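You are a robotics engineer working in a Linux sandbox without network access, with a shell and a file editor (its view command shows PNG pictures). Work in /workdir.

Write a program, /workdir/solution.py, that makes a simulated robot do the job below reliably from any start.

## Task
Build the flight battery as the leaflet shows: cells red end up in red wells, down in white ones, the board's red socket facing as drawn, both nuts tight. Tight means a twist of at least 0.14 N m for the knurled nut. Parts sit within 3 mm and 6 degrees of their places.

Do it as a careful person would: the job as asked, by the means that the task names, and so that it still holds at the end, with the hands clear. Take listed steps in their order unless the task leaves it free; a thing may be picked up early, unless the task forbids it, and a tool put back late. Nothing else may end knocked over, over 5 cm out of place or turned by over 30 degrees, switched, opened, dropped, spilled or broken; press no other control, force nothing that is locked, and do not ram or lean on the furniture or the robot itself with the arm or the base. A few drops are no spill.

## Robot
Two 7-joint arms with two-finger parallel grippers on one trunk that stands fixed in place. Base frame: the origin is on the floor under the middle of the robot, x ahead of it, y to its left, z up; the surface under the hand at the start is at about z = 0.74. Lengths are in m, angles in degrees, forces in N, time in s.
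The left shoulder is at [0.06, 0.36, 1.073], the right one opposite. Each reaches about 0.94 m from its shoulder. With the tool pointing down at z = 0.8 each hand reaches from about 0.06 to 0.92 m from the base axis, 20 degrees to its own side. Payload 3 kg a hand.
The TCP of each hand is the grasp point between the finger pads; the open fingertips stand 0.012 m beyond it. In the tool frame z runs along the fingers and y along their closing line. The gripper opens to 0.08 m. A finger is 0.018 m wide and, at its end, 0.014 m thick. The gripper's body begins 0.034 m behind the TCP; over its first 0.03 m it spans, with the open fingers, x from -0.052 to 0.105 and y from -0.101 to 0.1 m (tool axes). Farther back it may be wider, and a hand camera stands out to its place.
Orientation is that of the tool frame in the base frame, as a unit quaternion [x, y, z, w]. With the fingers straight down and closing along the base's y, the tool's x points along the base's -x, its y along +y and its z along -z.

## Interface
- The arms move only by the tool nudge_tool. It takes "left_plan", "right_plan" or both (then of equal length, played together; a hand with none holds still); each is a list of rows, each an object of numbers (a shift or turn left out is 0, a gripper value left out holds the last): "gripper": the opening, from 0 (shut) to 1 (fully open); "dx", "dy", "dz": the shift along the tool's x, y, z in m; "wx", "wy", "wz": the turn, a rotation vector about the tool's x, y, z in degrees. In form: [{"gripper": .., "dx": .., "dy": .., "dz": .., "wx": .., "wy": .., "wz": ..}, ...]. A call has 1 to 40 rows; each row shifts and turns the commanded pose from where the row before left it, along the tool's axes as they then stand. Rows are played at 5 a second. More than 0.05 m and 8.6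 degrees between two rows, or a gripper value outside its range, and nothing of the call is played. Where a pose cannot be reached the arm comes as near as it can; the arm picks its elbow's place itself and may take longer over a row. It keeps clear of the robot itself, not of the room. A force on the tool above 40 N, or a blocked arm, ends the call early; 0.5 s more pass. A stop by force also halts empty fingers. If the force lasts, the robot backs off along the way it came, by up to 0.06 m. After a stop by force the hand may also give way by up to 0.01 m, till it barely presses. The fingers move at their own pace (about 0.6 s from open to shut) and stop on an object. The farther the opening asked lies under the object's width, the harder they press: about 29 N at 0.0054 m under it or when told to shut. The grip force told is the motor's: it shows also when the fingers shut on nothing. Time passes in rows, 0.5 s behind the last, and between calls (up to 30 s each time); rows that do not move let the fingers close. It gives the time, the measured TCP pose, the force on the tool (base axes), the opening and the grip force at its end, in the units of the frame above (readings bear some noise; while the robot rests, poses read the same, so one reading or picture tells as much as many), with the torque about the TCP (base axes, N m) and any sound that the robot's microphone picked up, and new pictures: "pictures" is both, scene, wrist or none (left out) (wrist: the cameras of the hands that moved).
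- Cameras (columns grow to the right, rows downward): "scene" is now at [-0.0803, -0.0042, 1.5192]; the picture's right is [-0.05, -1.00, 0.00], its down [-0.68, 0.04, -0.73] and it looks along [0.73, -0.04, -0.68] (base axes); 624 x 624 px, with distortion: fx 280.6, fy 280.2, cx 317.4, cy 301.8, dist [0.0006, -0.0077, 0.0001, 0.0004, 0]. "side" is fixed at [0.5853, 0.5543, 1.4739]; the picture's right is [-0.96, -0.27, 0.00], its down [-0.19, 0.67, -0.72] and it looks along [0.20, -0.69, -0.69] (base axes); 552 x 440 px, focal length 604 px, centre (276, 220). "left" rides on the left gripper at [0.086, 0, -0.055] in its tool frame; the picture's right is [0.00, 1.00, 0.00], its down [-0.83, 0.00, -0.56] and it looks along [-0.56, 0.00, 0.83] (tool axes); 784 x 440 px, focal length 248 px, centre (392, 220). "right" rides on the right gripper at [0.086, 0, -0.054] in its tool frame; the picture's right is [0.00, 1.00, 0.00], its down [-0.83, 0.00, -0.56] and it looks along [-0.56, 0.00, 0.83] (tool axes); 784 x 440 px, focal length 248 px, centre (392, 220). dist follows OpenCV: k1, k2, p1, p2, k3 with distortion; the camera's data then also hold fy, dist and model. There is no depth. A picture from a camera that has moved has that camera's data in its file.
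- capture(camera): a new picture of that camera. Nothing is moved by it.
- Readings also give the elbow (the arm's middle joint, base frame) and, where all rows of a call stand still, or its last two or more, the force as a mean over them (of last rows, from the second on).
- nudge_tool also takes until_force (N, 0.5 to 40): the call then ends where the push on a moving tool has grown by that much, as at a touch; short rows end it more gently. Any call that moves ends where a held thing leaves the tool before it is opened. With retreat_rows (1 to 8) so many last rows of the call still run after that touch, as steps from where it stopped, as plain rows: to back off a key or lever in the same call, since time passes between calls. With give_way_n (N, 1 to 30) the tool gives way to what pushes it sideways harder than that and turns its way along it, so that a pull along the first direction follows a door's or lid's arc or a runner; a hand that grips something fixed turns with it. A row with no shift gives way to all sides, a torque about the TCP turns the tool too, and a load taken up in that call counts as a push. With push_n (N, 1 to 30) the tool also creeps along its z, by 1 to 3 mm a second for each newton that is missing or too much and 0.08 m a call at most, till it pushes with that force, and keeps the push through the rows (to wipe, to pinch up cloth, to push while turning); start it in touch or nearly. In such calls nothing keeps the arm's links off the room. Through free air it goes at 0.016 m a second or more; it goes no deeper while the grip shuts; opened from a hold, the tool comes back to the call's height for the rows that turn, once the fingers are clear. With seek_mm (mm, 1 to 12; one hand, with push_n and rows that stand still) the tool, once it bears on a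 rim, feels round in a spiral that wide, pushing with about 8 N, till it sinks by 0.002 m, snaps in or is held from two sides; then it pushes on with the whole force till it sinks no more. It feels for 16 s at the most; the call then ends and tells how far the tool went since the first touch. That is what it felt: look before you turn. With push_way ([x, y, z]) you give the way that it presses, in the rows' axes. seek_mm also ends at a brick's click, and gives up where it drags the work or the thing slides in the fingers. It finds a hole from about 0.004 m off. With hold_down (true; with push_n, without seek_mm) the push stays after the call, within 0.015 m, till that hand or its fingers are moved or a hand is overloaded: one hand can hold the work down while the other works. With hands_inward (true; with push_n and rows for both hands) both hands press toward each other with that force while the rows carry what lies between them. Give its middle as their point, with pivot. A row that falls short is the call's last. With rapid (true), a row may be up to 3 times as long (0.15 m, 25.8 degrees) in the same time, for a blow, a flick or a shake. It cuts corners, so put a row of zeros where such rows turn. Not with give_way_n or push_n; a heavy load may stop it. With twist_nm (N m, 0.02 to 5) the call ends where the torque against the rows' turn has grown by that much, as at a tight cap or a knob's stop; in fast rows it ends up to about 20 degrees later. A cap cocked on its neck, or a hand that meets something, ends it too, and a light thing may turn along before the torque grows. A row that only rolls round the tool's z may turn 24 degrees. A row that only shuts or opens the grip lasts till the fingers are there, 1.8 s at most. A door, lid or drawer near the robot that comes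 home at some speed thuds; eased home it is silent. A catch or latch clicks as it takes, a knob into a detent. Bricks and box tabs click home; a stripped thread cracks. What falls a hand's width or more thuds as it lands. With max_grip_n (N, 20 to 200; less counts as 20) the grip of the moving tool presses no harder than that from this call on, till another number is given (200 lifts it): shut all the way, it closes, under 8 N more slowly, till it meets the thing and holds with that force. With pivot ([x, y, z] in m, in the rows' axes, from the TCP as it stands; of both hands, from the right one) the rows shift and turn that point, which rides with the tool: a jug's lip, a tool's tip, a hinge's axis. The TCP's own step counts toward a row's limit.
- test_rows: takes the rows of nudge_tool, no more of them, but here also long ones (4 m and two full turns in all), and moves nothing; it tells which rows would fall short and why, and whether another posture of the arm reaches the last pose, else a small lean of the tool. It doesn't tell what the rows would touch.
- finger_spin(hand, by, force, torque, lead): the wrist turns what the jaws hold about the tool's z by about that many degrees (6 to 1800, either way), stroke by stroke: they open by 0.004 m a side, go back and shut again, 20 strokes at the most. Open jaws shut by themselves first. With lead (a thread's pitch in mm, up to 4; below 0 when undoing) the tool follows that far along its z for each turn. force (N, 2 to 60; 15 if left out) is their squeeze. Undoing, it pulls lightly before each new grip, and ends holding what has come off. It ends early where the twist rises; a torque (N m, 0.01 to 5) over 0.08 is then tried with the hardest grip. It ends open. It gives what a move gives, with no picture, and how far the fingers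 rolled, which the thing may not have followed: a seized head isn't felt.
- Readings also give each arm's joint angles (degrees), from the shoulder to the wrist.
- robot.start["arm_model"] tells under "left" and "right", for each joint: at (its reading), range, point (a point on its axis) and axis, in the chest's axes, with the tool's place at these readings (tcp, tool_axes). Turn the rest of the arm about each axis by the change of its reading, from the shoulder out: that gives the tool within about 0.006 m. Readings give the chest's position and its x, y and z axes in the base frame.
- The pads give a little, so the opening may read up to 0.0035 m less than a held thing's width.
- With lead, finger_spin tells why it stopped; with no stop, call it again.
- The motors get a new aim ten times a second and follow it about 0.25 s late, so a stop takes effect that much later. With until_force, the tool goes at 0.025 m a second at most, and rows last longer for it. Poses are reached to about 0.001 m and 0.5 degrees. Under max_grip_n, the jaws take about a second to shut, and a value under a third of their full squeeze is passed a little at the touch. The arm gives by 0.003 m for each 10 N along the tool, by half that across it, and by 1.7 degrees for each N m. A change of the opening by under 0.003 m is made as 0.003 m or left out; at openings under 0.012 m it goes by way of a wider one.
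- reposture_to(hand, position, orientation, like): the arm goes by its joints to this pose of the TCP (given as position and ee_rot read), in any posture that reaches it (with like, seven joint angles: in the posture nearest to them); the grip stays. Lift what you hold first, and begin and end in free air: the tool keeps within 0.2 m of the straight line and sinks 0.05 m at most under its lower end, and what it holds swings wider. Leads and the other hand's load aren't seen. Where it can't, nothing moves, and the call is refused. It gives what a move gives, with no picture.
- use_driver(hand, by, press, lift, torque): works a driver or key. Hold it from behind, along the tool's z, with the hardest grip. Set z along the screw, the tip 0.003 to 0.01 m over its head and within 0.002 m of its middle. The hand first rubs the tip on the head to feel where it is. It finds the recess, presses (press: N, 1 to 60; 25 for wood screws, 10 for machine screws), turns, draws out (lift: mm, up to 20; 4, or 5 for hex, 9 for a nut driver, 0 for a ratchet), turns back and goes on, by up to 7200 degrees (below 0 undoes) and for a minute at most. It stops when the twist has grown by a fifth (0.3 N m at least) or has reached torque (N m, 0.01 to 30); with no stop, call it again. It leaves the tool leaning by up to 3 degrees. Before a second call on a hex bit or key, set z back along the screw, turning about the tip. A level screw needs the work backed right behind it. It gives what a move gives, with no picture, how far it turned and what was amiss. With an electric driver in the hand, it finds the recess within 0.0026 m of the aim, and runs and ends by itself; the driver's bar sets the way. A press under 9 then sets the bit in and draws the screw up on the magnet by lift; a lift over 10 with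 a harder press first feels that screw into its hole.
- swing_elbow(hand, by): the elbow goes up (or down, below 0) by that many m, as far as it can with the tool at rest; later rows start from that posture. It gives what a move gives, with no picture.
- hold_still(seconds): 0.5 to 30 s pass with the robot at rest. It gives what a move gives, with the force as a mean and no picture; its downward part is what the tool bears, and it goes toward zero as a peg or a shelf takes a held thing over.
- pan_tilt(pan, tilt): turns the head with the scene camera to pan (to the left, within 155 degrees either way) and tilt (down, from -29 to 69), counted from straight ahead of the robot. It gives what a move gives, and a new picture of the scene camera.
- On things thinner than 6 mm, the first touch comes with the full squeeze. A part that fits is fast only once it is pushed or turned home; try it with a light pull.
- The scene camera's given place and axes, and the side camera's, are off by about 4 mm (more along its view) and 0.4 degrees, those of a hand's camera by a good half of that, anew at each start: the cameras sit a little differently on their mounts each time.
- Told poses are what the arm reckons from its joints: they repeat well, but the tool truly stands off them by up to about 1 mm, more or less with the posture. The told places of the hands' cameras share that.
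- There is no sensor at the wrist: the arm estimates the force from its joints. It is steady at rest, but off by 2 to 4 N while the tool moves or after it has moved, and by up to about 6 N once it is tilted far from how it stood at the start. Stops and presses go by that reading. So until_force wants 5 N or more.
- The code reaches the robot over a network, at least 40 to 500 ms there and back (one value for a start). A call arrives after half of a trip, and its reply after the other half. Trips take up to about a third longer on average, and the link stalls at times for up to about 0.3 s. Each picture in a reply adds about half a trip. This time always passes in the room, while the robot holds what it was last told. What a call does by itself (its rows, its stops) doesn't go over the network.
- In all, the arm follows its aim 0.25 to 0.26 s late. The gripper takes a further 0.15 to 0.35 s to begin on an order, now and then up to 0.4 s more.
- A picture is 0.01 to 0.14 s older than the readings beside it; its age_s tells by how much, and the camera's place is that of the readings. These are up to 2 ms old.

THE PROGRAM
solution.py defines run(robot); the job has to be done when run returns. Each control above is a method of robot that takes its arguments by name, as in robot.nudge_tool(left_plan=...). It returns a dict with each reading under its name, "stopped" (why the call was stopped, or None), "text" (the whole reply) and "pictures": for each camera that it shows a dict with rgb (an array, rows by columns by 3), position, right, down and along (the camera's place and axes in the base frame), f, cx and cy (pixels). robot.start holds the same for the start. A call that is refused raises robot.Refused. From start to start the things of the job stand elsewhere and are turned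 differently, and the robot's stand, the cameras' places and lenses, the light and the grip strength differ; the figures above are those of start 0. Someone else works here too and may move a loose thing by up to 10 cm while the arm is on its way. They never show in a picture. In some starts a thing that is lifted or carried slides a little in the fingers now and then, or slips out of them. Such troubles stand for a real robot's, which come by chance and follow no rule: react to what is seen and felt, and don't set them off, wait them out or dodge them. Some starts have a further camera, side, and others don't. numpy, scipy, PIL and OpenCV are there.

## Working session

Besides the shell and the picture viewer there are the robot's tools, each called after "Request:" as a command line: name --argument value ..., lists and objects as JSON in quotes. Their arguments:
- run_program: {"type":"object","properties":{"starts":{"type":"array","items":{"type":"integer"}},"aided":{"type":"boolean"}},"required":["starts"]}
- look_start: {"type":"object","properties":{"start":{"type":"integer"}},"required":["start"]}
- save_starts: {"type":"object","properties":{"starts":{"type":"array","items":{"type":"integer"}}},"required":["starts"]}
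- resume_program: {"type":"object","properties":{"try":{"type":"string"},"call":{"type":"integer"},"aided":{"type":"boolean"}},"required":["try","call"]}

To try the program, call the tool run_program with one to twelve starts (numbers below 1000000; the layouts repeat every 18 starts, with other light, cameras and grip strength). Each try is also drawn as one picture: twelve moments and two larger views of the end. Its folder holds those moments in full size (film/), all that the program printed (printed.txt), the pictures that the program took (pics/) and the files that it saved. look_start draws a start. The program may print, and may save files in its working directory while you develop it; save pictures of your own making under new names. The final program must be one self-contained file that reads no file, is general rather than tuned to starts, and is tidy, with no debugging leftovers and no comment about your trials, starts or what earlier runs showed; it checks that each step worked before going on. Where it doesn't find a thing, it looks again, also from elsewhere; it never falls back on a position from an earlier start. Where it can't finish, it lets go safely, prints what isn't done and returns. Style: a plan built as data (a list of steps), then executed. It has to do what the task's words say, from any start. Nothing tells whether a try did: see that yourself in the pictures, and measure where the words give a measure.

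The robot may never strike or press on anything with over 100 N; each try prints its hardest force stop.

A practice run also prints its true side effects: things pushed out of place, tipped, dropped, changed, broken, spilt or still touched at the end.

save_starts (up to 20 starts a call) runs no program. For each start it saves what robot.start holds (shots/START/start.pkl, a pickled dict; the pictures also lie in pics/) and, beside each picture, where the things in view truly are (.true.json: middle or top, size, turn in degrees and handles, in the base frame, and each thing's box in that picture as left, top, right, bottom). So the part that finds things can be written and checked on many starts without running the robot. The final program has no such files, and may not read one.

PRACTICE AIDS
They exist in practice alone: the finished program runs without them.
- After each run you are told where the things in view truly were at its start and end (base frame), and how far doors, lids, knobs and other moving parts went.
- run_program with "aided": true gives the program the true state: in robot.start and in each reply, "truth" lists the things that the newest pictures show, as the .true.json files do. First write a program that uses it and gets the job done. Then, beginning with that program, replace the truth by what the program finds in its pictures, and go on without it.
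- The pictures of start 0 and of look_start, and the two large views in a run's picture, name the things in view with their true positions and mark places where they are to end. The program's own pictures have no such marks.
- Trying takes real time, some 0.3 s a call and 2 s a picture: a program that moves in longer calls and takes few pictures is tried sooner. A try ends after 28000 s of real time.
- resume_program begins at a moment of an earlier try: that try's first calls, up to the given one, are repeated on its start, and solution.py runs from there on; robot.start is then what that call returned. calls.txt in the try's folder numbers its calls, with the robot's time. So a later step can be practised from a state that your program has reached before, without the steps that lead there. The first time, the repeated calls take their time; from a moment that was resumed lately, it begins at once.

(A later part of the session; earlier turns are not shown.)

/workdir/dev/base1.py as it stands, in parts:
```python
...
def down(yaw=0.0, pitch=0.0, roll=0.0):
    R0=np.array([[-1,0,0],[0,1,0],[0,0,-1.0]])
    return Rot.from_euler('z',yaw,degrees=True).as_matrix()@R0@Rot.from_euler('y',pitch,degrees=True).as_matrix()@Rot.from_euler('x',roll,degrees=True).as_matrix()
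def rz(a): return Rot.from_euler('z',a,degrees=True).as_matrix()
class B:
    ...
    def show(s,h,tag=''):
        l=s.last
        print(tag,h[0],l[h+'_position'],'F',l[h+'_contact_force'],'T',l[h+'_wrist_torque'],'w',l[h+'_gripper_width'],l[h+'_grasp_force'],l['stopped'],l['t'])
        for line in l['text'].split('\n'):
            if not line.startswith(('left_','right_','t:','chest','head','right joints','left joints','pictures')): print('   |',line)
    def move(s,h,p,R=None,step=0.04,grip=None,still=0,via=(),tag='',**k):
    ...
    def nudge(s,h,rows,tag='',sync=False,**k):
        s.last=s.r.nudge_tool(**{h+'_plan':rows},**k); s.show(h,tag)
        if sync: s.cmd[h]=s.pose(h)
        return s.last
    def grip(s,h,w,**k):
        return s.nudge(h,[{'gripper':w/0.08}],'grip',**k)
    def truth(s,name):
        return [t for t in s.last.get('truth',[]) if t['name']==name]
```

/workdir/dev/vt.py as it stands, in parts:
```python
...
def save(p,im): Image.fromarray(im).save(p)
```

Request:
run_program --starts '[12]' --aided true

```text
start 12: the program ran to its end; ended at 54 s after 29 calls; force stops 0; side effects: none; picture: runs/005_start12/film.png
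truly, at the start (base frame, m): pack base middle [0.603, -0.043, 0.78], turned -93.0 degrees; flight cell middle [0.663, 0.146, 0.776], turned -66.0 degrees; flight cell middle [0.679, 0.107, 0.776], turned -16.0 degrees; flight cell middle [0.701, 0.163, 0.776], turned 34.0 degrees; flight cell middle [0.718, 0.124, 0.776], turned 84.0 degrees; flight cell middle [0.739, 0.18, 0.776], turned 134.0 degrees; flight cell middle [0.756, 0.141, 0.776], turned -176.0 degrees; cell spacer middle [0.842, -0.338, 0.746], turned -89.0 degrees; contact board middle [0.782, -0.087, 0.748], turned -81.0 degrees; knurled nut middle [0.589, -0.287, 0.746], turned -150.0 degrees; knurled nut middle [0.674, -0.291, 0.746], turned 126.0 degrees; cell holder middle [0.709, 0.144, 0.748], turned -66.0 degrees
truly, at the end (base frame, m): pack base middle [0.604, -0.044, 0.78], turned -94.0 degrees; flight cell middle [0.663, 0.146, 0.776], turned -66.0 degrees; flight cell middle [0.679, 0.107, 0.776], turned -16.0 degrees; flight cell middle [0.701, 0.163, 0.776], turned 34.0 degrees; flight cell middle [0.718, 0.124, 0.776], turned 84.0 degrees; flight cell middle [0.739, 0.18, 0.776], turned 134.0 degrees; flight cell middle [0.756, 0.141, 0.776], turned -176.0 degrees; cell spacer middle [0.842, -0.338, 0.746], turned -89.0 degrees; contact board middle [0.782, -0.087, 0.748], turned -81.0 degrees; knurled nut middle [0.589, -0.287, 0.746], turned -150.0 degrees; knurled nut middle [0.674, -0.291, 0.746], turned 126.0 degrees; cell holder middle [0.709, 0.144, 0.748], turned -66.0 degrees; flight battery leaflet middle [1.017, -0.064, 0.873], turned -93.0 degrees; receiver middle [0.72, -0.525, 0.767], turned -90.0 degrees; card holder middle [0.72, -0.525, 0.747], turned -90.0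 degrees
 -0.2, -0.07] w 0.0801 0.0 None 24.4
slow err [-0.   0.   0.4] [ 0.23 -0.04  0.12] r [0.6357, -0.1966, 0.9234] F [0.1, 0.7, 0.4] T [0.08, -0.05, 0.16] w 0.0801 0.0 None 26.8
plain err [-0.3  0.7  0.1] [-0.11  0.   -0.29] r [0.636, -0.1452, 0.9101] F [1.5, 1.0, 0.4] T [0.16, 0.12, -0.09] w 0.0801 0.0 None 28.1
zero err [-0.3 -0.2  0.1] [-0.11  0.    0.17] r [0.636, -0.1461, 0.9101] F [1.5, 0.0, -0.5] T [0.3, -0.04, -0.06] w 0.0801 0.2 None 29.1
small err [ 0.2 -0.2  0.1] [-0.11  0.12  0.17] r [0.6365, -0.1461, 0.9061] F [1.0, 0.6, -0.6] T [0.08, 0.04, 0.12] w 0.0801 0.1 None 30.3
slow err [ 0.4 -0.   0.9] [-0.11  0.    0.17] r [0.6367, -0.1459, 0.8809] F [0.4, 0.2, 0.4] T [0.14, -0.04, 0.06] w 0.0801 0.0 None 32.7
 err [-0.3 -0.7  0.2] [0.   0.16 0.25] r [0.6033, -0.0317, 0.8702] F [1.4, 0.4, 1.4] T [0.11, 0.09, 0.06] w 0.0801 0.0 None 35.9
 err [ 0.4  0.1 17.2] [ 0.32 -0.01  0.08] r [0.604, -0.0309, 0.7752] F [1.2, -0.3, 0.9] T [0.1, 0.07, -0.16] w 0.0801 0.0 stopped in row 12 (right hand): the force on the tool changed by as much as was asked; the commanded pose now lies on the row's line, as far along as the tool got 41.1
   | stopped in row 12 (right hand): the force on the tool changed by as much as was asked; the commanded pose now lies on the row's line, as far along as the tool got
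grip r [0.6036, -0.0309, 0.7755] F [1.1, 0.6, 0.2] T [0.02, -0.01, -0.09] w 0.0008 0.2 None 44.2
 err [-1.   0.1 -0.6] [-0.08 -0.08  0.08] r [0.6026, -0.0309, 0.7894] F [0.3, 0.5, -0.1] T [-0.1, -0.16, -0.14] w 0.0008 0.1 None 46.0
 err [-0.5  0.5  0.6] [-0.14  0.08  0.07] r [0.6431, -0.1505, 0.7906] F [1.0, -0.7, -1.2] T [0.28, 0.11, -0.14] w 0.0 18.2 None 48.6
 err [-0.3  0.6 31. ] [-0.05  0.22  0.29] r [0.6433, -0.1504, 0.786] F [-1.3, 0.9, 0.6] T [0.21, -0.27, 0.12] w 0.0 18.5 stopped in row 3 (right hand): the force on the tool changed by as much as was asked; the commanded pose now lies on the row's line, as far along as the tool got 50.0
   | stopped in row 3 (right hand): the force on the tool changed by as much as was asked; the commanded pose now lies on the row's line, as far along as the tool got
grip r [0.6431, -0.1514, 0.786] F [0.9, 0.6, 0.6] T [0.19, -0.04, 0.01] w 0.0801 0.1 None 51.7
 err [-1.1 -0.3  0.2] [-0.11 -0.03 -0.36] r [0.6425, -0.1513, 0.9002] F [0.5, 0.0, -1.7] T [0.06, -0.15, -0.08] w 0.0801 0.1 None 53.7
[{'name': 'pack base', 'centre': [0.604, -0.044, 0.78], 'size': [0.118, 0.074, 0.08], 'yaw': -94.0, 'tilt': 0, 'foot_top_z': [0.74, 0.82]}]
```

```bash
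cd /workdir; cut -c1-90 $(ls -d runs/* | tail -1)/printed.txt | head -22
```

```text
 err [-0.3 -0.2 -0.1] [-0.11 -0.23 -0.11] l [0.4997, 0.3998, 1.0499] F [-0.7, 0.7, -0.3] T
plain err [-0.5 -0.1  0.8] [-0.19  0.17  0.05] r [0.6132, -0.1731, 0.8849] F [0.6, 0.2, 0.
zero err [ 0.6 -0.1  0.3] [-0.22  0.06  0.3 ] r [0.6143, -0.1731, 0.8844] F [0.9, 0.5, 0.7
small err [ 0.4 -0.1  0.1] [-0.22  0.06  0.3 ] r [0.6141, -0.1731, 0.8802] F [0.2, 1.5, 0.
slow err [0.3 0.1 0.5] [-0.22  0.06  0.3 ] r [0.614, -0.1729, 0.8546] F [-0.7, 0.2, 0.9] T
plain err [-0.  -0.7  0.4] [ 0.01 -0.11  0.13] r [0.6313, -0.1094, 0.9411] F [0.5, 0.2, -1
zero err [-0.2 -0.3  0.4] [ 0.01 -0.11 -0.1 ] r [0.6311, -0.109, 0.9411] F [0.5, 0.3, -1.2
small err [-0.  -0.2  0. ] [ 0.03 -0.23 -0.1 ] r [0.6313, -0.1089, 0.9367] F [0.9, 1.5, -1
slow err [-0.  -0.2  0.3] [ 0.01 -0.11 -0.1 ] r [0.6313, -0.1089, 0.911] F [0.5, 0.3, 0.8]
plain err [ 0.   0.3 -0.1] [ 0.17  0.19 -0.07] r [0.6044, -0.1062, 0.9615] F [1.9, 1.8, -1
zero err [ 0.  -0.5  0.8] [ 0.22 -0.06  0.04] r [0.6044, -0.107, 0.9624] F [1.1, 1.7, 0.0]
small err [ 0.  -0.2  0.1] [ 0.22 -0.06  0.04] r [0.6044, -0.1067, 0.9577] F [-0.6, -0.1, 
slow err [ 0.  -0.2  0.9] [ 0.22 -0.06  0.04] r [0.6044, -0.1067, 0.9325] F [-0.3, -0.1, 0
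plain err [-0.3  0.6  0.9] [ 0.34 -0.06  0.23] r [0.6354, -0.196, 0.9539] F [0.0, -0.6, -0
zero err [-0.  -0.3  0.6] [ 0.23 -0.04  0.12] r [0.6357, -0.1969, 0.9536] F [0.3, 0.9, 0.1
small err [ 0.2 -0.1  0.6] [ 0.23 -0.04  0.12] r [0.6359, -0.1967, 0.9496] F [-0.3, 0.7, -
slow err [-0.   0.   0.4] [ 0.23 -0.04  0.12] r [0.6357, -0.1966, 0.9234] F [0.1, 0.7, 0.4
plain err [-0.3  0.7  0.1] [-0.11  0.   -0.29] r [0.636, -0.1452, 0.9101] F [1.5, 1.0, 0.4
zero err [-0.3 -0.2  0.1] [-0.11  0.    0.17] r [0.636, -0.1461, 0.9101] F [1.5, 0.0, -0.5
small err [ 0.2 -0.2  0.1] [-0.11  0.12  0.17] r [0.6365, -0.1461, 0.9061] F [1.0, 0.6, -0
slow err [ 0.4 -0.   0.9] [-0.11  0.    0.17] r [0.6367, -0.1459, 0.8809] F [0.4, 0.2, 0.4
 err [-0.3 -0.7  0.2] [0.   0.16 0.25] r [0.6033, -0.0317, 0.8702] F [1.4, 0.4, 1.4] T [0.
```

```bash
cd /workdir; cat dev/base1.py > solution.py; cat >> solution.py <<'EOF'
def run(robot):
    b=B(robot)
    h='right'
    base=b.truth('pack base')[0]; cells=b.truth('flight cell')
    yaw=base['yaw']+180
    R=down(yaw); c=np.array(base['centre'])
    g=c+0.012*R[:,0]
    b.move(h,[g[0],g[1],0.87],R,pictures='wrist')
    b.move(h,[g[0],g[1],0.758],R,step=0.01,until_force=8,pictures='wrist')
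    b.grip(h,0.0)
    b.move(h,[g[0],g[1],0.79],R,step=0.01,pictures='wrist',still=3)
    b.move(h,[g[0]+0.04,g[1]-0.1,0.79],down(yaw-60),step=0.02)
    b.move(h,[g[0]+0.04,g[1]-0.1,0.755],step=0.005,until_force=6)
    b.grip(h,0.08)
    b.move(h,[g[0]+0.04,g[1]-0.1,0.9],step=0.02,pictures='wrist')
    base=b.truth('pack base')[0]; print(base)
    b.move(h,[0.5,-0.42,1.0],down())
    h='left'
    c=cells[0]['centre']
    R=down(24)
    b.move(h,[c[0],c[1],0.86],R,grip=0.03,pictures='wrist')
    b.move(h,[c[0],c[1],0.802],R,step=0.01,until_force=8,pictures='wrist',still=1)
    b.grip(h,0.0)
    b.move(h,[c[0],c[1],0.90],R,step=0.02,pictures='wrist',still=1)
    w=np.array(base['centre'])+rz(base['yaw'])@[-0.024,-0.01775,0]
    R=down(base['yaw']+180)
    b.move(h,[w[0],w[1],0.90],R,pictures='wrist',still=1)
    b.move(h,[w[0],w[1],0.826],R,step=0.02,pictures='wrist',still=1)
    b.move(h,[w[0],w[1],0.795],R,step=0.003,until_force=6,pictures='wrist')
    b.nudge(h,[{'dx':0}]*3,'seek',sync=True,push_n=8,seek_mm=4,pictures='wrist')
    b.grip(h,0.022)
    b.move(h,[w[0],w[1],0.87],R,step=0.02,pictures='wrist',still=1)
    print(b.truth('pack base'),b.truth('flight cell'),w)
EOF
```

```text
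(no output)
```

Request:
run_program --starts '[12]' --aided true

```text
start 12: the program ran to its end; ended at 64 s after 19 calls; force stops 0; side effects: none; picture: runs/006_start12/film.png
truly, at the start (base frame, m): pack base middle [0.603, -0.043, 0.78], turned -93.0 degrees; flight cell middle [0.663, 0.146, 0.776], turned -66.0 degrees; flight cell middle [0.679, 0.107, 0.776], turned -16.0 degrees; flight cell middle [0.701, 0.163, 0.776], turned 34.0 degrees; flight cell middle [0.718, 0.124, 0.776], turned 84.0 degrees; flight cell middle [0.739, 0.18, 0.776], turned 134.0 degrees; flight cell middle [0.756, 0.141, 0.776], turned -176.0 degrees; cell spacer middle [0.842, -0.338, 0.746], turned -89.0 degrees; contact board middle [0.782, -0.087, 0.748], turned -81.0 degrees; knurled nut middle [0.589, -0.287, 0.746], turned -150.0 degrees; knurled nut middle [0.674, -0.291, 0.746], turned 126.0 degrees; cell holder middle [0.709, 0.144, 0.748], turned -66.0 degrees
truly, at the end (base frame, m): pack base middle [0.656, -0.147, 0.78], turned -149.0 degrees; flight cell middle [0.667, -0.12, 0.777], turned -48.0 degrees; flight cell middle [0.679, 0.108, 0.776], turned -16.0 degrees; flight cell middle [0.701, 0.163, 0.776], turned 34.0 degrees; flight cell middle [0.718, 0.124, 0.776], turned 84.0 degrees; flight cell middle [0.739, 0.18, 0.776], turned 134.0 degrees; flight cell middle [0.756, 0.141, 0.776], turned -176.0 degrees; cell spacer middle [0.842, -0.338, 0.746], turned -89.0 degrees; contact board middle [0.782, -0.087, 0.748], turned -81.0 degrees; knurled nut middle [0.589, -0.287, 0.746], turned -150.0 degrees; knurled nut middle [0.674, -0.291, 0.746], turned 126.0 degrees; cell holder middle [0.709, 0.144, 0.748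], turned -66.0 degrees; receiver middle [0.72, -0.525, 0.767], turned -90.0 degrees; flight battery leaflet middle [1.017, -0.064, 0.873], turned -93.0 degrees; card holder middle [0.72, -0.525, 0.747], turned -90.0 degrees; timer cover middle [0.725, -0.7, 0.78], turned -90.0 degrees
.25 -0.06 -0.1 ] l [0.6635, 0.1464, 0.8016] F [0.1, 1.3, 1.8] T [-0.26, -0.21, 0.08] w 0.0302 0.3 None 31.0
grip l [0.6635, 0.1464, 0.8018] F [0.0, 1.4, 2.0] T [-0.26, -0.23, 0.08] w 0.0177 23.0 None 32.3
 err [-0.3  0.   0.2] [ 0.25 -0.06 -0.1 ] l [0.6627, 0.146, 0.9002] F [0.8, -0.5, -0.9] T [0.09, 0.02, 0.0] w 0.0177 22.8 None 34.2
 err [ 0.1 -0.2 -0.4] [-0.2  -0.16 -0.07] l [0.6664, -0.1225, 0.8996] F [1.2, -1.4, 1.2] T [0.06, 0.08, 0.0] w 0.0177 23.1 None 36.8
 err [ 0.5  0.1 -0.1] [-0.2  -0.16 -0.07] l [0.6668, -0.1222, 0.8259] F [0.3, -0.3, -1.0] T [-0.05, -0.2, 0.03] w 0.0177 22.6 None 38.7
 err [ 0.9 -0.   8.1] [-0.08 -0.14 -0.07] l [0.6672, -0.1223, 0.8031] F [1.0, -2.0, -0.2] T [0.1, -0.11, -0.06] w 0.0177 23.0 stopped in row 11 (left hand): the force on the tool changed by as much as was asked; the commanded pose now lies on the row's line, as far along as the tool got 41.9
   | stopped in row 11 (left hand): the force on the tool changed by as much as was asked; the commanded pose now lies on the row's line, as far along as the tool got
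seek l [0.6716, -0.118, 0.8001] F [1.2, 0.0, 8.5] T [0.08, -0.13, -0.19] w 0.0177 22.7 None 59.4
   | the left tool went since the first touch: [0.0042, 0.0044, -0.0026]
grip l [0.6715, -0.118, 0.8001] F [1.9, -1.1, 0.1] T [0.17, -0.09, -0.13] w 0.0216 0.1 None 61.6
 err [-0.1  1.1 -4.4] [-0.08  0.33 -0.04] l [0.6662, -0.1212, 0.8656] F [0.4, 0.4, 0.3] T [-0.05, -0.04, 0.04] w 0.0216 0.0 None 63.4
[{'name': 'pack base', 'centre': [0.656, -0.147, 0.78], 'size': [0.118, 0.074, 0.08], 'yaw': -149.0, 'tilt': 0, 'foot_top_z': [0.74, 0.82]}] [{'name': 'flight cell', 'centre': [0.667, -0.12, 0.777], 'size': [0.018, 0.018, 0.065], 'yaw': -48.0, 'tilt': 0, 'foot_top_z': [0.745, 0.81]}, {'name': 'flight cell', 'centre': [0.679, 0.108, 0.776], 'size': [0.018, 0.018, 0.065], 'yaw': -16.0, 'tilt': 180, 'foot_top_z': [0.744, 0.809]}, {'name': 'flight cell', 'centre': [0.701, 0.163, 0.776], 'size': [0.018, 0.018, 0.065], 'yaw': 34.0, 'tilt': 0, 'foot_top_z': [0.744, 0.809]}, {'name': 'flight cell', 'centre': [0.718, 0.124, 0.776], 'size': [0.018, 0.018, 0.065], 'yaw': 84.0, 'tilt': 0, 'foot_top_z': [0.744, 0.809]}, {'name': 'flight cell', 'centre': [0.739, 0.18, 0.776], 'size': [0.018, 0.018, 0.065], 'yaw': 134.0, 'tilt': 180, 'foot_top_z': [0.744, 0.809]}, {'name': 'flight cell', 'centre': [0.756, 0.141, 0.776], 'size': [0.018, 0.018, 0.065], 'yaw': -176.0, 'tilt': 0, 'foot_top_z': [0.744, 0.809]}] [ 0.6663 -0.1223  0.78  ]
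```

```bash
cd /workdir; cut -c1-330 $(ls -d runs/* | tail -1)/printed.txt | head -14; ls $(ls -d runs/* | tail -1)/pics/*.png
```

```text
 err [0.2 0.3 0. ] [ 0.16 -0.17  0.25] r [0.6026, -0.0547, 0.87] F [0.6, -0.3, 0.4] T [0.02, -0.07, -0.04] w 0.0801 0.0 None 2.9
 err [-0.3  0.1  0.4] [ 0.32 -0.17 -0.08] r [0.6021, -0.0549, 0.7584] F [0.8, 0.0, 0.9] T [0.16, 0.14, -0.01] w 0.0801 0.1 None 8.2
grip r [0.6023, -0.0547, 0.7584] F [-0.2, 1.4, -1.2] T [-0.09, -0.16, 0.04] w 0.0572 23.0 None 10.2
 err [-0.2  0.3  0.8] [-0.25 -0.24 -0.08] r [0.6022, -0.0547, 0.7908] F [0.5, 2.1, -2.3] T [-0.05, 0.12, -0.19] w 0.0572 23.5 None 12.4
 err [0.  0.3 0.6] [0.   0.   0.18] r [0.6424, -0.1547, 0.7906] F [1.2, 0.0, -0.8] T [0.1, -0.09, -0.23] w 0.0572 23.0 None 14.9
 err [-0.1  0.3  3.3] [-0.11 -0.03  0.29] r [0.6423, -0.1547, 0.7583] F [1.1, -0.3, -0.6] T [0.21, 0.23, -0.07] w 0.0572 23.8 stopped in row 8 (right hand): the force on the tool changed by as much as was asked; the commanded pose now lies on the row's line, as far along as the tool got 17.5
   | stopped in row 8 (right hand): the force on the tool changed by as much as was asked; the commanded pose now lies on the row's line, as far along as the tool got
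grip r [0.6422, -0.1547, 0.7583] F [0.5, -0.2, -0.1] T [0.27, 0.18, -0.04] w 0.0801 0.0 None 18.9
 err [-0.4 -0.2  0.3] [0. 0. 0.] r [0.642, -0.1552, 0.9003] F [1.5, 0.5, -0.7] T [-0.04, 0.17, -0.06] w 0.0801 0.1 None 21.3
{'name': 'pack base', 'centre': [0.653, -0.149, 0.78], 'size': [0.118, 0.074, 0.08], 'yaw': -153.0, 'tilt': 0, 'foot_top_z': [0.74, 0.82]}
 err [-1.3 -0.1  0. ] [ 0.34 -0.34 -0.23] r [0.4987, -0.4201, 1.0] F [0.6, 0.9, 0.9] T [-0.02, 0.08, -0.08] w 0.0801 0.0 None 23.8
 err [0.4 0.2 0.8] [ 0.25 -0.06 -0.1 ] l [0.6634, 0.1462, 0.8608] F [0.4, -1.3, -1.4] T [0.07, 0.04, 0.04] w 0.0302 0.0 None 26.7
 err [ 0.5  0.4 -0.4] [ 0.25 -0.06 -0.1 ] l [0.6635, 0.1464, 0.8016] F [0.1, 1.3, 1.8] T [-0.26, -0.21, 0.08] w 0.0302 0.3 None 31.0
grip l [0.6635, 0.1464, 0.8018] F [0.0, 1.4, 2.0] T [-0.26, -0.23, 0.08] w 0.0177 23.0 None 32.3
runs/006_start12/pics/000_left.png
runs/006_start12/pics/000_right.png
runs/006_start12/pics/000_scene.png
runs/006_start12/pics/000_side.png
runs/006_start12/pics/001_right.png
runs/006_start12/pics/002_right.png
runs/006_start12/pics/005_right.png
runs/006_start12/pics/010_right.png
runs/006_start12/pics/013_left.png
runs/006_start12/pics/015_left.png
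runs/006_start12/pics/018_left.png
runs/006_start12/pics/019_left.png
runs/006_start12/pics/020_left.png
runs/006_start12/pics/022_left.png
runs/006_start12/pics/023_left.png
runs/006_start12/pics/026_left.png
```

```bash
cd /workdir; cat > dev/mont.py <<'EOF'
import sys, numpy as np, glob, cv2
from PIL import Image
# usage: mont.py run ids(comma) [x0,y0,x1,y1] [scale] [cols]
run=sys.argv[1]
if not run.startswith('runs'): run=sorted(glob.glob(f'runs/{run}*'))[-1] if run!='last' else sorted(glob.glob('runs/*'))[-1]
ids=sys.argv[2].split(',')
box=[int(v) for v in sys.argv[3].split(',')] if len(sys.argv)>3 and sys.argv[3]!='-' else (0,0,784,440)
s=float(sys.argv[4]) if len(sys.argv)>4 else 1
cols=int(sys.argv[5]) if len(sys.argv)>5 else 2
a=[]
for i in ids:
    f=sorted(glob.glob(f'{run}/pics/{i if not i.isdigit() else "%03d"%int(i)}*.png'))[0]
    im=Image.open(f).convert('RGB').crop(box); im=np.array(im.resize((int(im.width*s),int(im.height*s)),Image.LANCZOS))
    cv2.putText(im,f.split('/')[-1][:-4],(4,16),0,0.55,(255,255,0),1); a.append(im)
while len(a)%cols: a.append(a[0]*0)
Image.fromarray(np.vstack([np.hstack(a[i:i+cols]) for i in range(0,len(a),cols)])).save('view/m.png')
EOF
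python3 dev/mont.py 006 1,2,13,15,18,19,20,22,26 192,60,592,440 1.4 3
```

```text
(no output)
```

View /workdir/view/m.png

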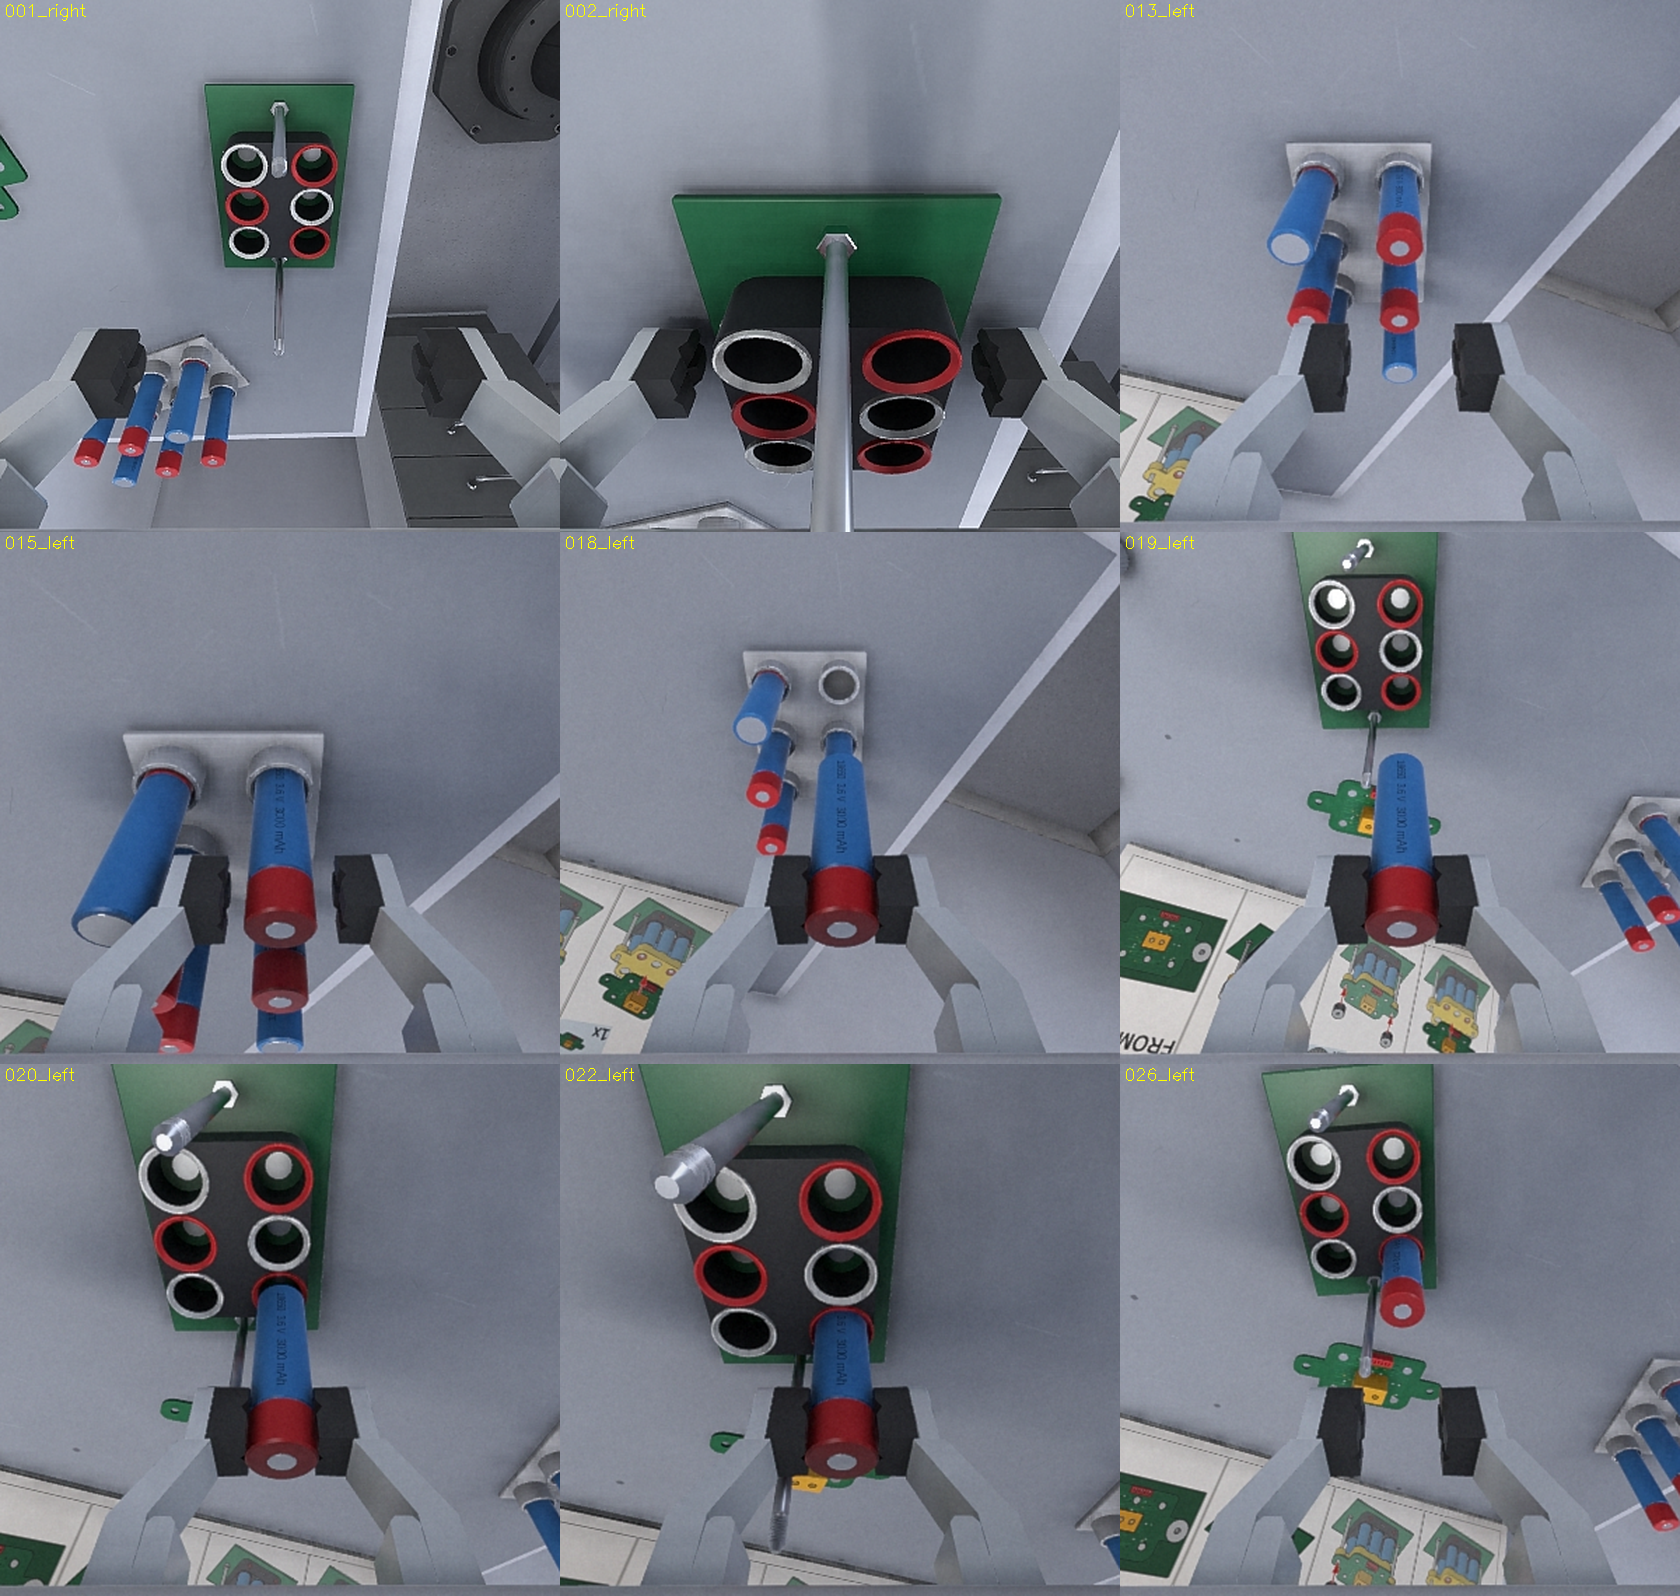

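```bash
cd /workdir; cat dev/base1.py > solution.py; cat >> solution.py <<'EOF'
PARK={'left':[0.5,0.35,1.0],'right':[0.5,-0.35,1.0]}
def rx(a): return Rot.from_euler('x',a,degrees=True).as_matrix()
def run(robot):
    b=B(robot)
    base=b.truth('pack base')[0]; cells=b.truth('flight cell')
    b.move('right',PARK['right'],down())
    up=[c for c in cells if c['tilt']==0]; dn=[c for c in cells if c['tilt']!=0]
    wells=[(-1,-1),(1,-1),(0,1),(-1,1),(1,1),(0,-1)]
    for k,(cell,wl) in enumerate(zip(up[:3]+dn+up[3:],wells)):
        h='left'; c=cell['centre']; R=down(24)
        b.move(h,[c[0],c[1],0.89],R,grip=0.03)
        b.move(h,[c[0],c[1],0.802],R,step=0.02,still=1)
        b.grip(h,0.0)
        b.move(h,[c[0],c[1],0.90],R,step=0.03)
        if k==5:
            b.move('left',[0.52,0.025,1.0],rx(-90)@down(),pictures='wrist',still=1)
            b.move('right',[0.52,-0.08,1.0],rx(90)@down(),pictures='wrist',grip=0.04,still=1)
            print(b.last['left_joint angles'],b.last['right_joint angles'],b.last['left_elbow'],b.last['right_elbow'])
            b.move('right',[0.52,-0.026,1.0],step=0.01,pictures='both',still=1)
            b.grip('right',0.0); b.show('left')
            b.grip('left',0.04)
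            b.move('left',[0.52,0.08,1.0],step=0.02)
            b.move('left',PARK['left'],down())
            h='right'
        w=np.array(base['centre'])+rz(base['yaw'])@[0.024*wl[0],0.01775*wl[1],0]
        R=down(base['yaw']+(0 if h=='left' else 180))
        b.move(h,[w[0],w[1],0.90],R,pictures='wrist',still=1)
        b.move(h,[w[0],w[1],0.826],R,step=0.02,pictures='wrist',still=1)
        b.move(h,[w[0],w[1],0.795],R,step=0.003,until_force=6,pictures='wrist')
        b.grip(h,0.0215)
        p=b.cmd[h][0]
        b.move(h,[p[0],p[1],0.89],R,step=0.02,pictures='wrist',still=1)
        base=b.truth('pack base')[0];print(base['centre'],base['yaw'])
EOF
```

```text
(no output)
```

Request:
run_program --starts '[12]' --aided true

```text
start 12: the program ran to its end; ended at 144 s after 62 calls; force stops 0; side effects: none; picture: runs/007_start12/film.png
truly, at the start (base frame, m): pack base middle [0.603, -0.043, 0.78], turned -93.0 degrees; flight cell middle [0.663, 0.146, 0.776], turned -66.0 degrees; flight cell middle [0.679, 0.107, 0.776], turned -16.0 degrees; flight cell middle [0.701, 0.163, 0.776], turned 34.0 degrees; flight cell middle [0.718, 0.124, 0.776], turned 84.0 degrees; flight cell middle [0.739, 0.18, 0.776], turned 134.0 degrees; flight cell middle [0.756, 0.141, 0.776], turned -176.0 degrees; cell spacer middle [0.842, -0.338, 0.746], turned -89.0 degrees; contact board middle [0.782, -0.087, 0.748], turned -81.0 degrees; knurled nut middle [0.589, -0.287, 0.746], turned -150.0 degrees; knurled nut middle [0.674, -0.291, 0.746], turned 126.0 degrees; cell holder middle [0.709, 0.144, 0.748], turned -66.0 degrees
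truly, at the end (base frame, m): pack base middle [0.603, -0.042, 0.78], turned -93.0 degrees; flight cell middle [0.587, -0.017, 0.777], turned 177.0 degrees; flight cell middle [0.621, -0.019, 0.777], turned -133.0 degrees; flight cell middle [0.584, -0.065, 0.777], turned -83.0 degrees; flight cell middle [0.62, -0.043, 0.777], turned -34.0 degrees; flight cell middle [0.619, -0.067, 0.777], turned 16.0 degrees; flight cell middle [0.586, -0.041, 0.777], turned -73.0 degrees; cell spacer middle [0.842, -0.338, 0.746], turned -89.0 degrees; contact board middle [0.782, -0.087, 0.748], turned -81.0 degrees; knurled nut middle [0.589, -0.287, 0.746], turned -150.0 degrees; knurled nut middle [0.674, -0.291, 0.746], turned 126.0 degrees; cell holder middle [0.709, 0.144, 0.748], turned -66.0 degrees; flight battery leaflet middle [1.017, -0.064, 0.873], turned -93.0 degrees
[0.0, -0.15, -0.12] w 0.0296 0.0 None 109.6
 err [-0.2  0.9 -1. ] [-0.14  0.09  0.24] l [0.7558, 0.1419, 0.801] F [1.1, -0.3, 0.8] T [-0.06, -0.08, 0.06] w 0.0296 0.0 None 111.6
grip l [0.7558, 0.1419, 0.8012] F [1.2, -0.5, 1.0] T [-0.02, -0.1, 0.03] w 0.0177 22.7 None 112.9
 err [-1.3  1.5 -1.2] [-0.05  0.22  0.24] l [0.7547, 0.1425, 0.8988] F [0.6, 0.3, 0.1] T [-0.12, -0.1, 0.1] w 0.0177 22.9 None 114.5
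 err [-0.9  1.1 -0.6] [-0.   -0.08  0.24] l [0.5191, 0.0261, 0.9994] F [-2.5, -0.2, 1.7] T [0.04, -0.02, 0.1] w 0.0177 22.9 None 117.9
 err [ 0.1  0.1 -0.1] [-0.16 -0.16  0.16] r [0.5201, -0.0799, 0.9999] F [1.5, -1.2, -4.5] T [0.49, -0.24, 0.34] w 0.04 0.1 None 121.4
[-25.8, 20.4, 44.7, 133.0, 97.8, 69.1, -61.4] [19.0, 13.4, -9.3, 135.6, 99.4, 86.7, -59.1] [0.2338, 0.38, 1.3489] [0.2091, -0.323, 1.3609]
 err [ 0.   0.2 -0.4] [-0.16 -0.16  0.16] r [0.52, -0.0258, 0.9996] F [1.8, -0.9, -3.2] T [0.3, -0.17, 0.3] w 0.04 0.1 None 123.7
grip r [0.52, -0.026, 0.9995] F [1.7, -1.0, -3.3] T [0.31, -0.14, 0.28] w 0.0174 23.7 None 125.3
 l [0.5192, 0.0259, 0.9994] F [-1.7, 0.8, 1.7] T [0.17, -0.11, 0.01] w 0.0177 22.8 None 125.3
grip l [0.5192, 0.0259, 0.9994] F [-1.8, 0.6, 2.0] T [0.15, -0.11, 0.02] w 0.0398 0.0 None 126.7
 err [-1.2  1.2 -0.3] [-0.   -0.08  0.24] l [0.5188, 0.0812, 0.9997] F [-2.9, 1.1, 1.5] T [0.05, -0.28, 0.18] w 0.0398 0.1 None 128.0
 err [-1.5  0.7 -0.7] [ 0.   -0.23  0.34] l [0.4985, 0.3507, 0.9993] F [0.3, -0.4, -0.5] T [-0.01, -0.2, 0.07] w 0.0398 0.0 None 131.2
 err [-0.2 -0.3 -0.2] [ 0.07 -0.25  0.25] r [0.5851, -0.0414, 0.8998] F [0.2, 1.9, 0.5] T [-0.19, -0.2, -0.02] w 0.0174 22.6 None 135.2
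 err [ 0.2  0.3 -0.3] [ 0.16 -0.    0.08] r [0.5855, -0.0408, 0.8257] F [0.8, -0.3, 0.7] T [0.08, 0.02, -0.02] w 0.0174 23.2 None 137.1
 err [ 0.2  0.4 10.6] [ 0.16 -0.    0.08] r [0.5855, -0.0407, 0.8056] F [0.6, 0.6, -0.1] T [0.11, -0.1, -0.02] w 0.0174 22.9 stopped in row 9 (right hand): the force on the tool changed by as much as was asked; the commanded pose now lies on the row's line, as far along as the tool got 139.8
   | stopped in row 9 (right hand): the force on the tool changed by as much as was asked; the commanded pose now lies on the row's line, as far along as the tool got
grip r [0.5855, -0.0407, 0.8056] F [0.6, 0.4, -0.1] T [0.09, -0.11, -0.02] w 0.0213 0.0 None 141.5
 err [ 0.3 -0.1 -0.3] [ 0.16 -0.    0.08] r [0.5858, -0.0408, 0.8897] F [0.3, 0.7, -1.4] T [-0.15, -0.17, -0.16] w 0.0213 0.1 None 143.5
[0.603, -0.042, 0.78] -93.0
```

```bash
cd /workdir; grep -v '   |' $(ls -d runs/* | tail -1)/printed.txt | cut -c1-170 | grep -E 'stopped|^\[|grip' ; ls $(ls -d runs/* | tail -1)/pics/*.png | xargs -n1 basename | tr '\n' ' '
```

```text
grip l [0.663, 0.1464, 0.8025] F [2.3, -0.7, -1.8] T [0.11, 0.12, -0.02] w 0.0177 23.1 None 7.2
 err [ 0.4 -0.2  8.5] [-0.   -0.16 -0.08] l [0.5869, -0.0183, 0.8035] F [2.4, 0.3, 1.7] T [-0.1, 0.09, -0.07] w 0.0177 23.2 stopped in row 10 (left hand): the force on th
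grip l [0.5869, -0.0183, 0.8035] F [2.2, 0.3, 1.7] T [-0.09, 0.06, -0.08] w 0.0218 0.0 None 19.1
[0.603, -0.042, 0.78] -93.0
grip l [0.7002, 0.1635, 0.8016] F [-0.6, 0.7, -0.8] T [0.06, -0.26, -0.09] w 0.0177 22.9 None 28.5
 err [ 0.2 -0.2  7.7] [0.08 0.08 0.  ] l [0.5842, -0.0652, 0.8027] F [-0.6, 0.2, 0.5] T [-0.05, -0.43, -0.16] w 0.0177 23.2 stopped in row 11 (left hand): the force on th
grip l [0.5844, -0.0645, 0.8026] F [-0.8, 0.3, 0.5] T [-0.03, -0.45, -0.07] w 0.0216 0.0 None 40.8
[0.603, -0.042, 0.78] -93.0
grip l [0.7174, 0.1249, 0.8013] F [1.2, 0.2, 0.6] T [-0.11, -0.09, -0.05] w 0.0177 23.0 None 50.0
 err [-0.   0.   7.3] [-0.16  0.17  0.  ] l [0.6207, -0.0429, 0.8023] F [1.4, -0.4, 0.2] T [0.1, 0.04, 0.09] w 0.0177 23.1 stopped in row 11 (left hand): the force on the
grip l [0.6207, -0.0425, 0.8023] F [1.2, -0.3, 0.0] T [-0.02, -0.1, 0.14] w 0.0216 0.1 None 62.3
[0.603, -0.042, 0.78] -93.0
grip l [0.6783, 0.1075, 0.802] F [0.5, -1.4, 0.1] T [0.23, -0.01, 0.04] w 0.0177 22.9 None 71.8
 err [-0.4 -0.   8. ] [-0.16  0.    0.41] l [0.6216, -0.019, 0.803] F [2.8, 0.1, 0.6] T [-0.05, 0.14, 0.14] w 0.0177 22.9 stopped in row 10 (left hand): the force on the 
grip l [0.6216, -0.019, 0.803] F [2.1, -1.2, -0.1] T [0.1, 0.06, 0.18] w 0.0216 0.0 None 83.8
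[0.603, -0.042, 0.78] -93.0
grip l [0.7399, 0.1799, 0.8029] F [0.5, 1.2, -0.9] T [-0.03, -0.14, -0.01] w 0.0177 23.4 None 93.0
 err [ 0.1 -0.4 25.6] [ 0.32 -0.17 -0.4 ] l [0.6196, -0.0673, 0.8206] F [1.0, 0.6, 0.2] T [0.01, 0.17, 0.07] w 0.0177 23.1 stopped in row 4 (left hand): the force on the 
grip l [0.6192, -0.0664, 0.8206] F [0.8, -0.2, 0.3] T [0.23, 0.03, 0.15] w 0.0216 0.0 None 103.8
[0.603, -0.042, 0.78] -93.0
grip l [0.7558, 0.1419, 0.8012] F [1.2, -0.5, 1.0] T [-0.02, -0.1, 0.03] w 0.0177 22.7 None 112.9
[-25.8, 20.4, 44.7, 133.0, 97.8, 69.1, -61.4] [19.0, 13.4, -9.3, 135.6, 99.4, 86.7, -59.1] [0.2338, 0.38, 1.3489] [0.2091, -0.323, 1.3609]
grip r [0.52, -0.026, 0.9995] F [1.7, -1.0, -3.3] T [0.31, -0.14, 0.28] w 0.0174 23.7 None 125.3
grip l [0.5192, 0.0259, 0.9994] F [-1.8, 0.6, 2.0] T [0.15, -0.11, 0.02] w 0.0398 0.0 None 126.7
 err [ 0.2  0.4 10.6] [ 0.16 -0.    0.08] r [0.5855, -0.0407, 0.8056] F [0.6, 0.6, -0.1] T [0.11, -0.1, -0.02] w 0.0174 22.9 stopped in row 9 (right hand): the force on t
grip r [0.5855, -0.0407, 0.8056] F [0.6, 0.4, -0.1] T [0.09, -0.11, -0.02] w 0.0213 0.0 None 141.5
[0.603, -0.042, 0.78] -93.0
000_left.png 000_right.png 000_scene.png 000_side.png 007_left.png 009_left.png 010_left.png 013_left.png 019_left.png 021_left.png 022_left.png 025_left.png 031_left.png 033_left.png 034_left.png 037_left.png 044_left.png 045_left.png 047_left.png 049_left.png 056_left.png 058_left.png 059_left.png 062_left.png 068_left.png 070_right.png 071_right.png 071_scene.png 077_right.png 078_right.png 079_right.png 082_right.png 
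```

```bash
cd /workdir; python3 dev/mont.py 007 068,070,071_r,058,078,082 192,60,592,440 1.3 3; cat dev/base1.py > solution.py; cat >> solution.py <<'EOF'
PARK={'left':[0.5,0.35,1.0],'right':[0.5,-0.35,1.0]}
def run(robot):
    b=B(robot)
    h='right'
    bc=np.array([0.603,-0.042,0]); by=-93
    sp=[0.842,-0.338]; R=down(-89+180)
    b.move(h,[0.7,-0.3,0.9],R,grip=0.08)
    b.move(h,sp+[0.82],R,pictures='wrist',still=1)
    b.move(h,sp+[0.754],R,step=0.02,pictures='wrist',still=1)
    b.grip(h,0.0)
    b.move(h,sp+[0.86],R,step=0.02,pictures='wrist',still=1)
    R=down(by+180)
    b.move(h,[bc[0],bc[1],0.87],R,pictures='wrist',still=1)
    b.move(h,[bc[0],bc[1],0.840],R,step=0.01,pictures='wrist',still=1)
    b.move(h,[bc[0],bc[1],0.80],R,step=0.002,until_force=7,pictures='wrist')
    b.grip(h,0.07)
    b.move(h,[bc[0],bc[1],0.89],R,step=0.02,pictures='wrist',still=1)
    print(b.truth('cell spacer'),b.truth('pack base'))
    bd=[0.782,-0.087]; R=down(-81+90)
    b.move(h,bd+[0.89],R,grip=0.04)
    b.move(h,bd+[0.82],R,pictures='wrist',still=1)
    b.move(h,bd+[0.757],R,step=0.02,pictures='wrist',still=1)
    b.grip(h,0.0)
    b.move(h,bd+[0.87],R,step=0.02,pictures='wrist',still=1)
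    R=down(by+90)
    b.move(h,[bc[0],bc[1],0.87],R,pictures='wrist',still=1)
    b.move(h,[bc[0],bc[1],0.842],R,step=0.01,pictures='wrist',still=1)
    b.move(h,[bc[0],bc[1],0.81],R,step=0.002,until_force=7,pictures='wrist')
    b.grip(h,0.04)
    b.move(h,[bc[0],bc[1],0.89],R,step=0.02,pictures='wrist',still=1)
    print(b.truth('cell spacer'),b.truth('pack base'),b.truth('contact board'))
EOF
```

```text
(no output)
```

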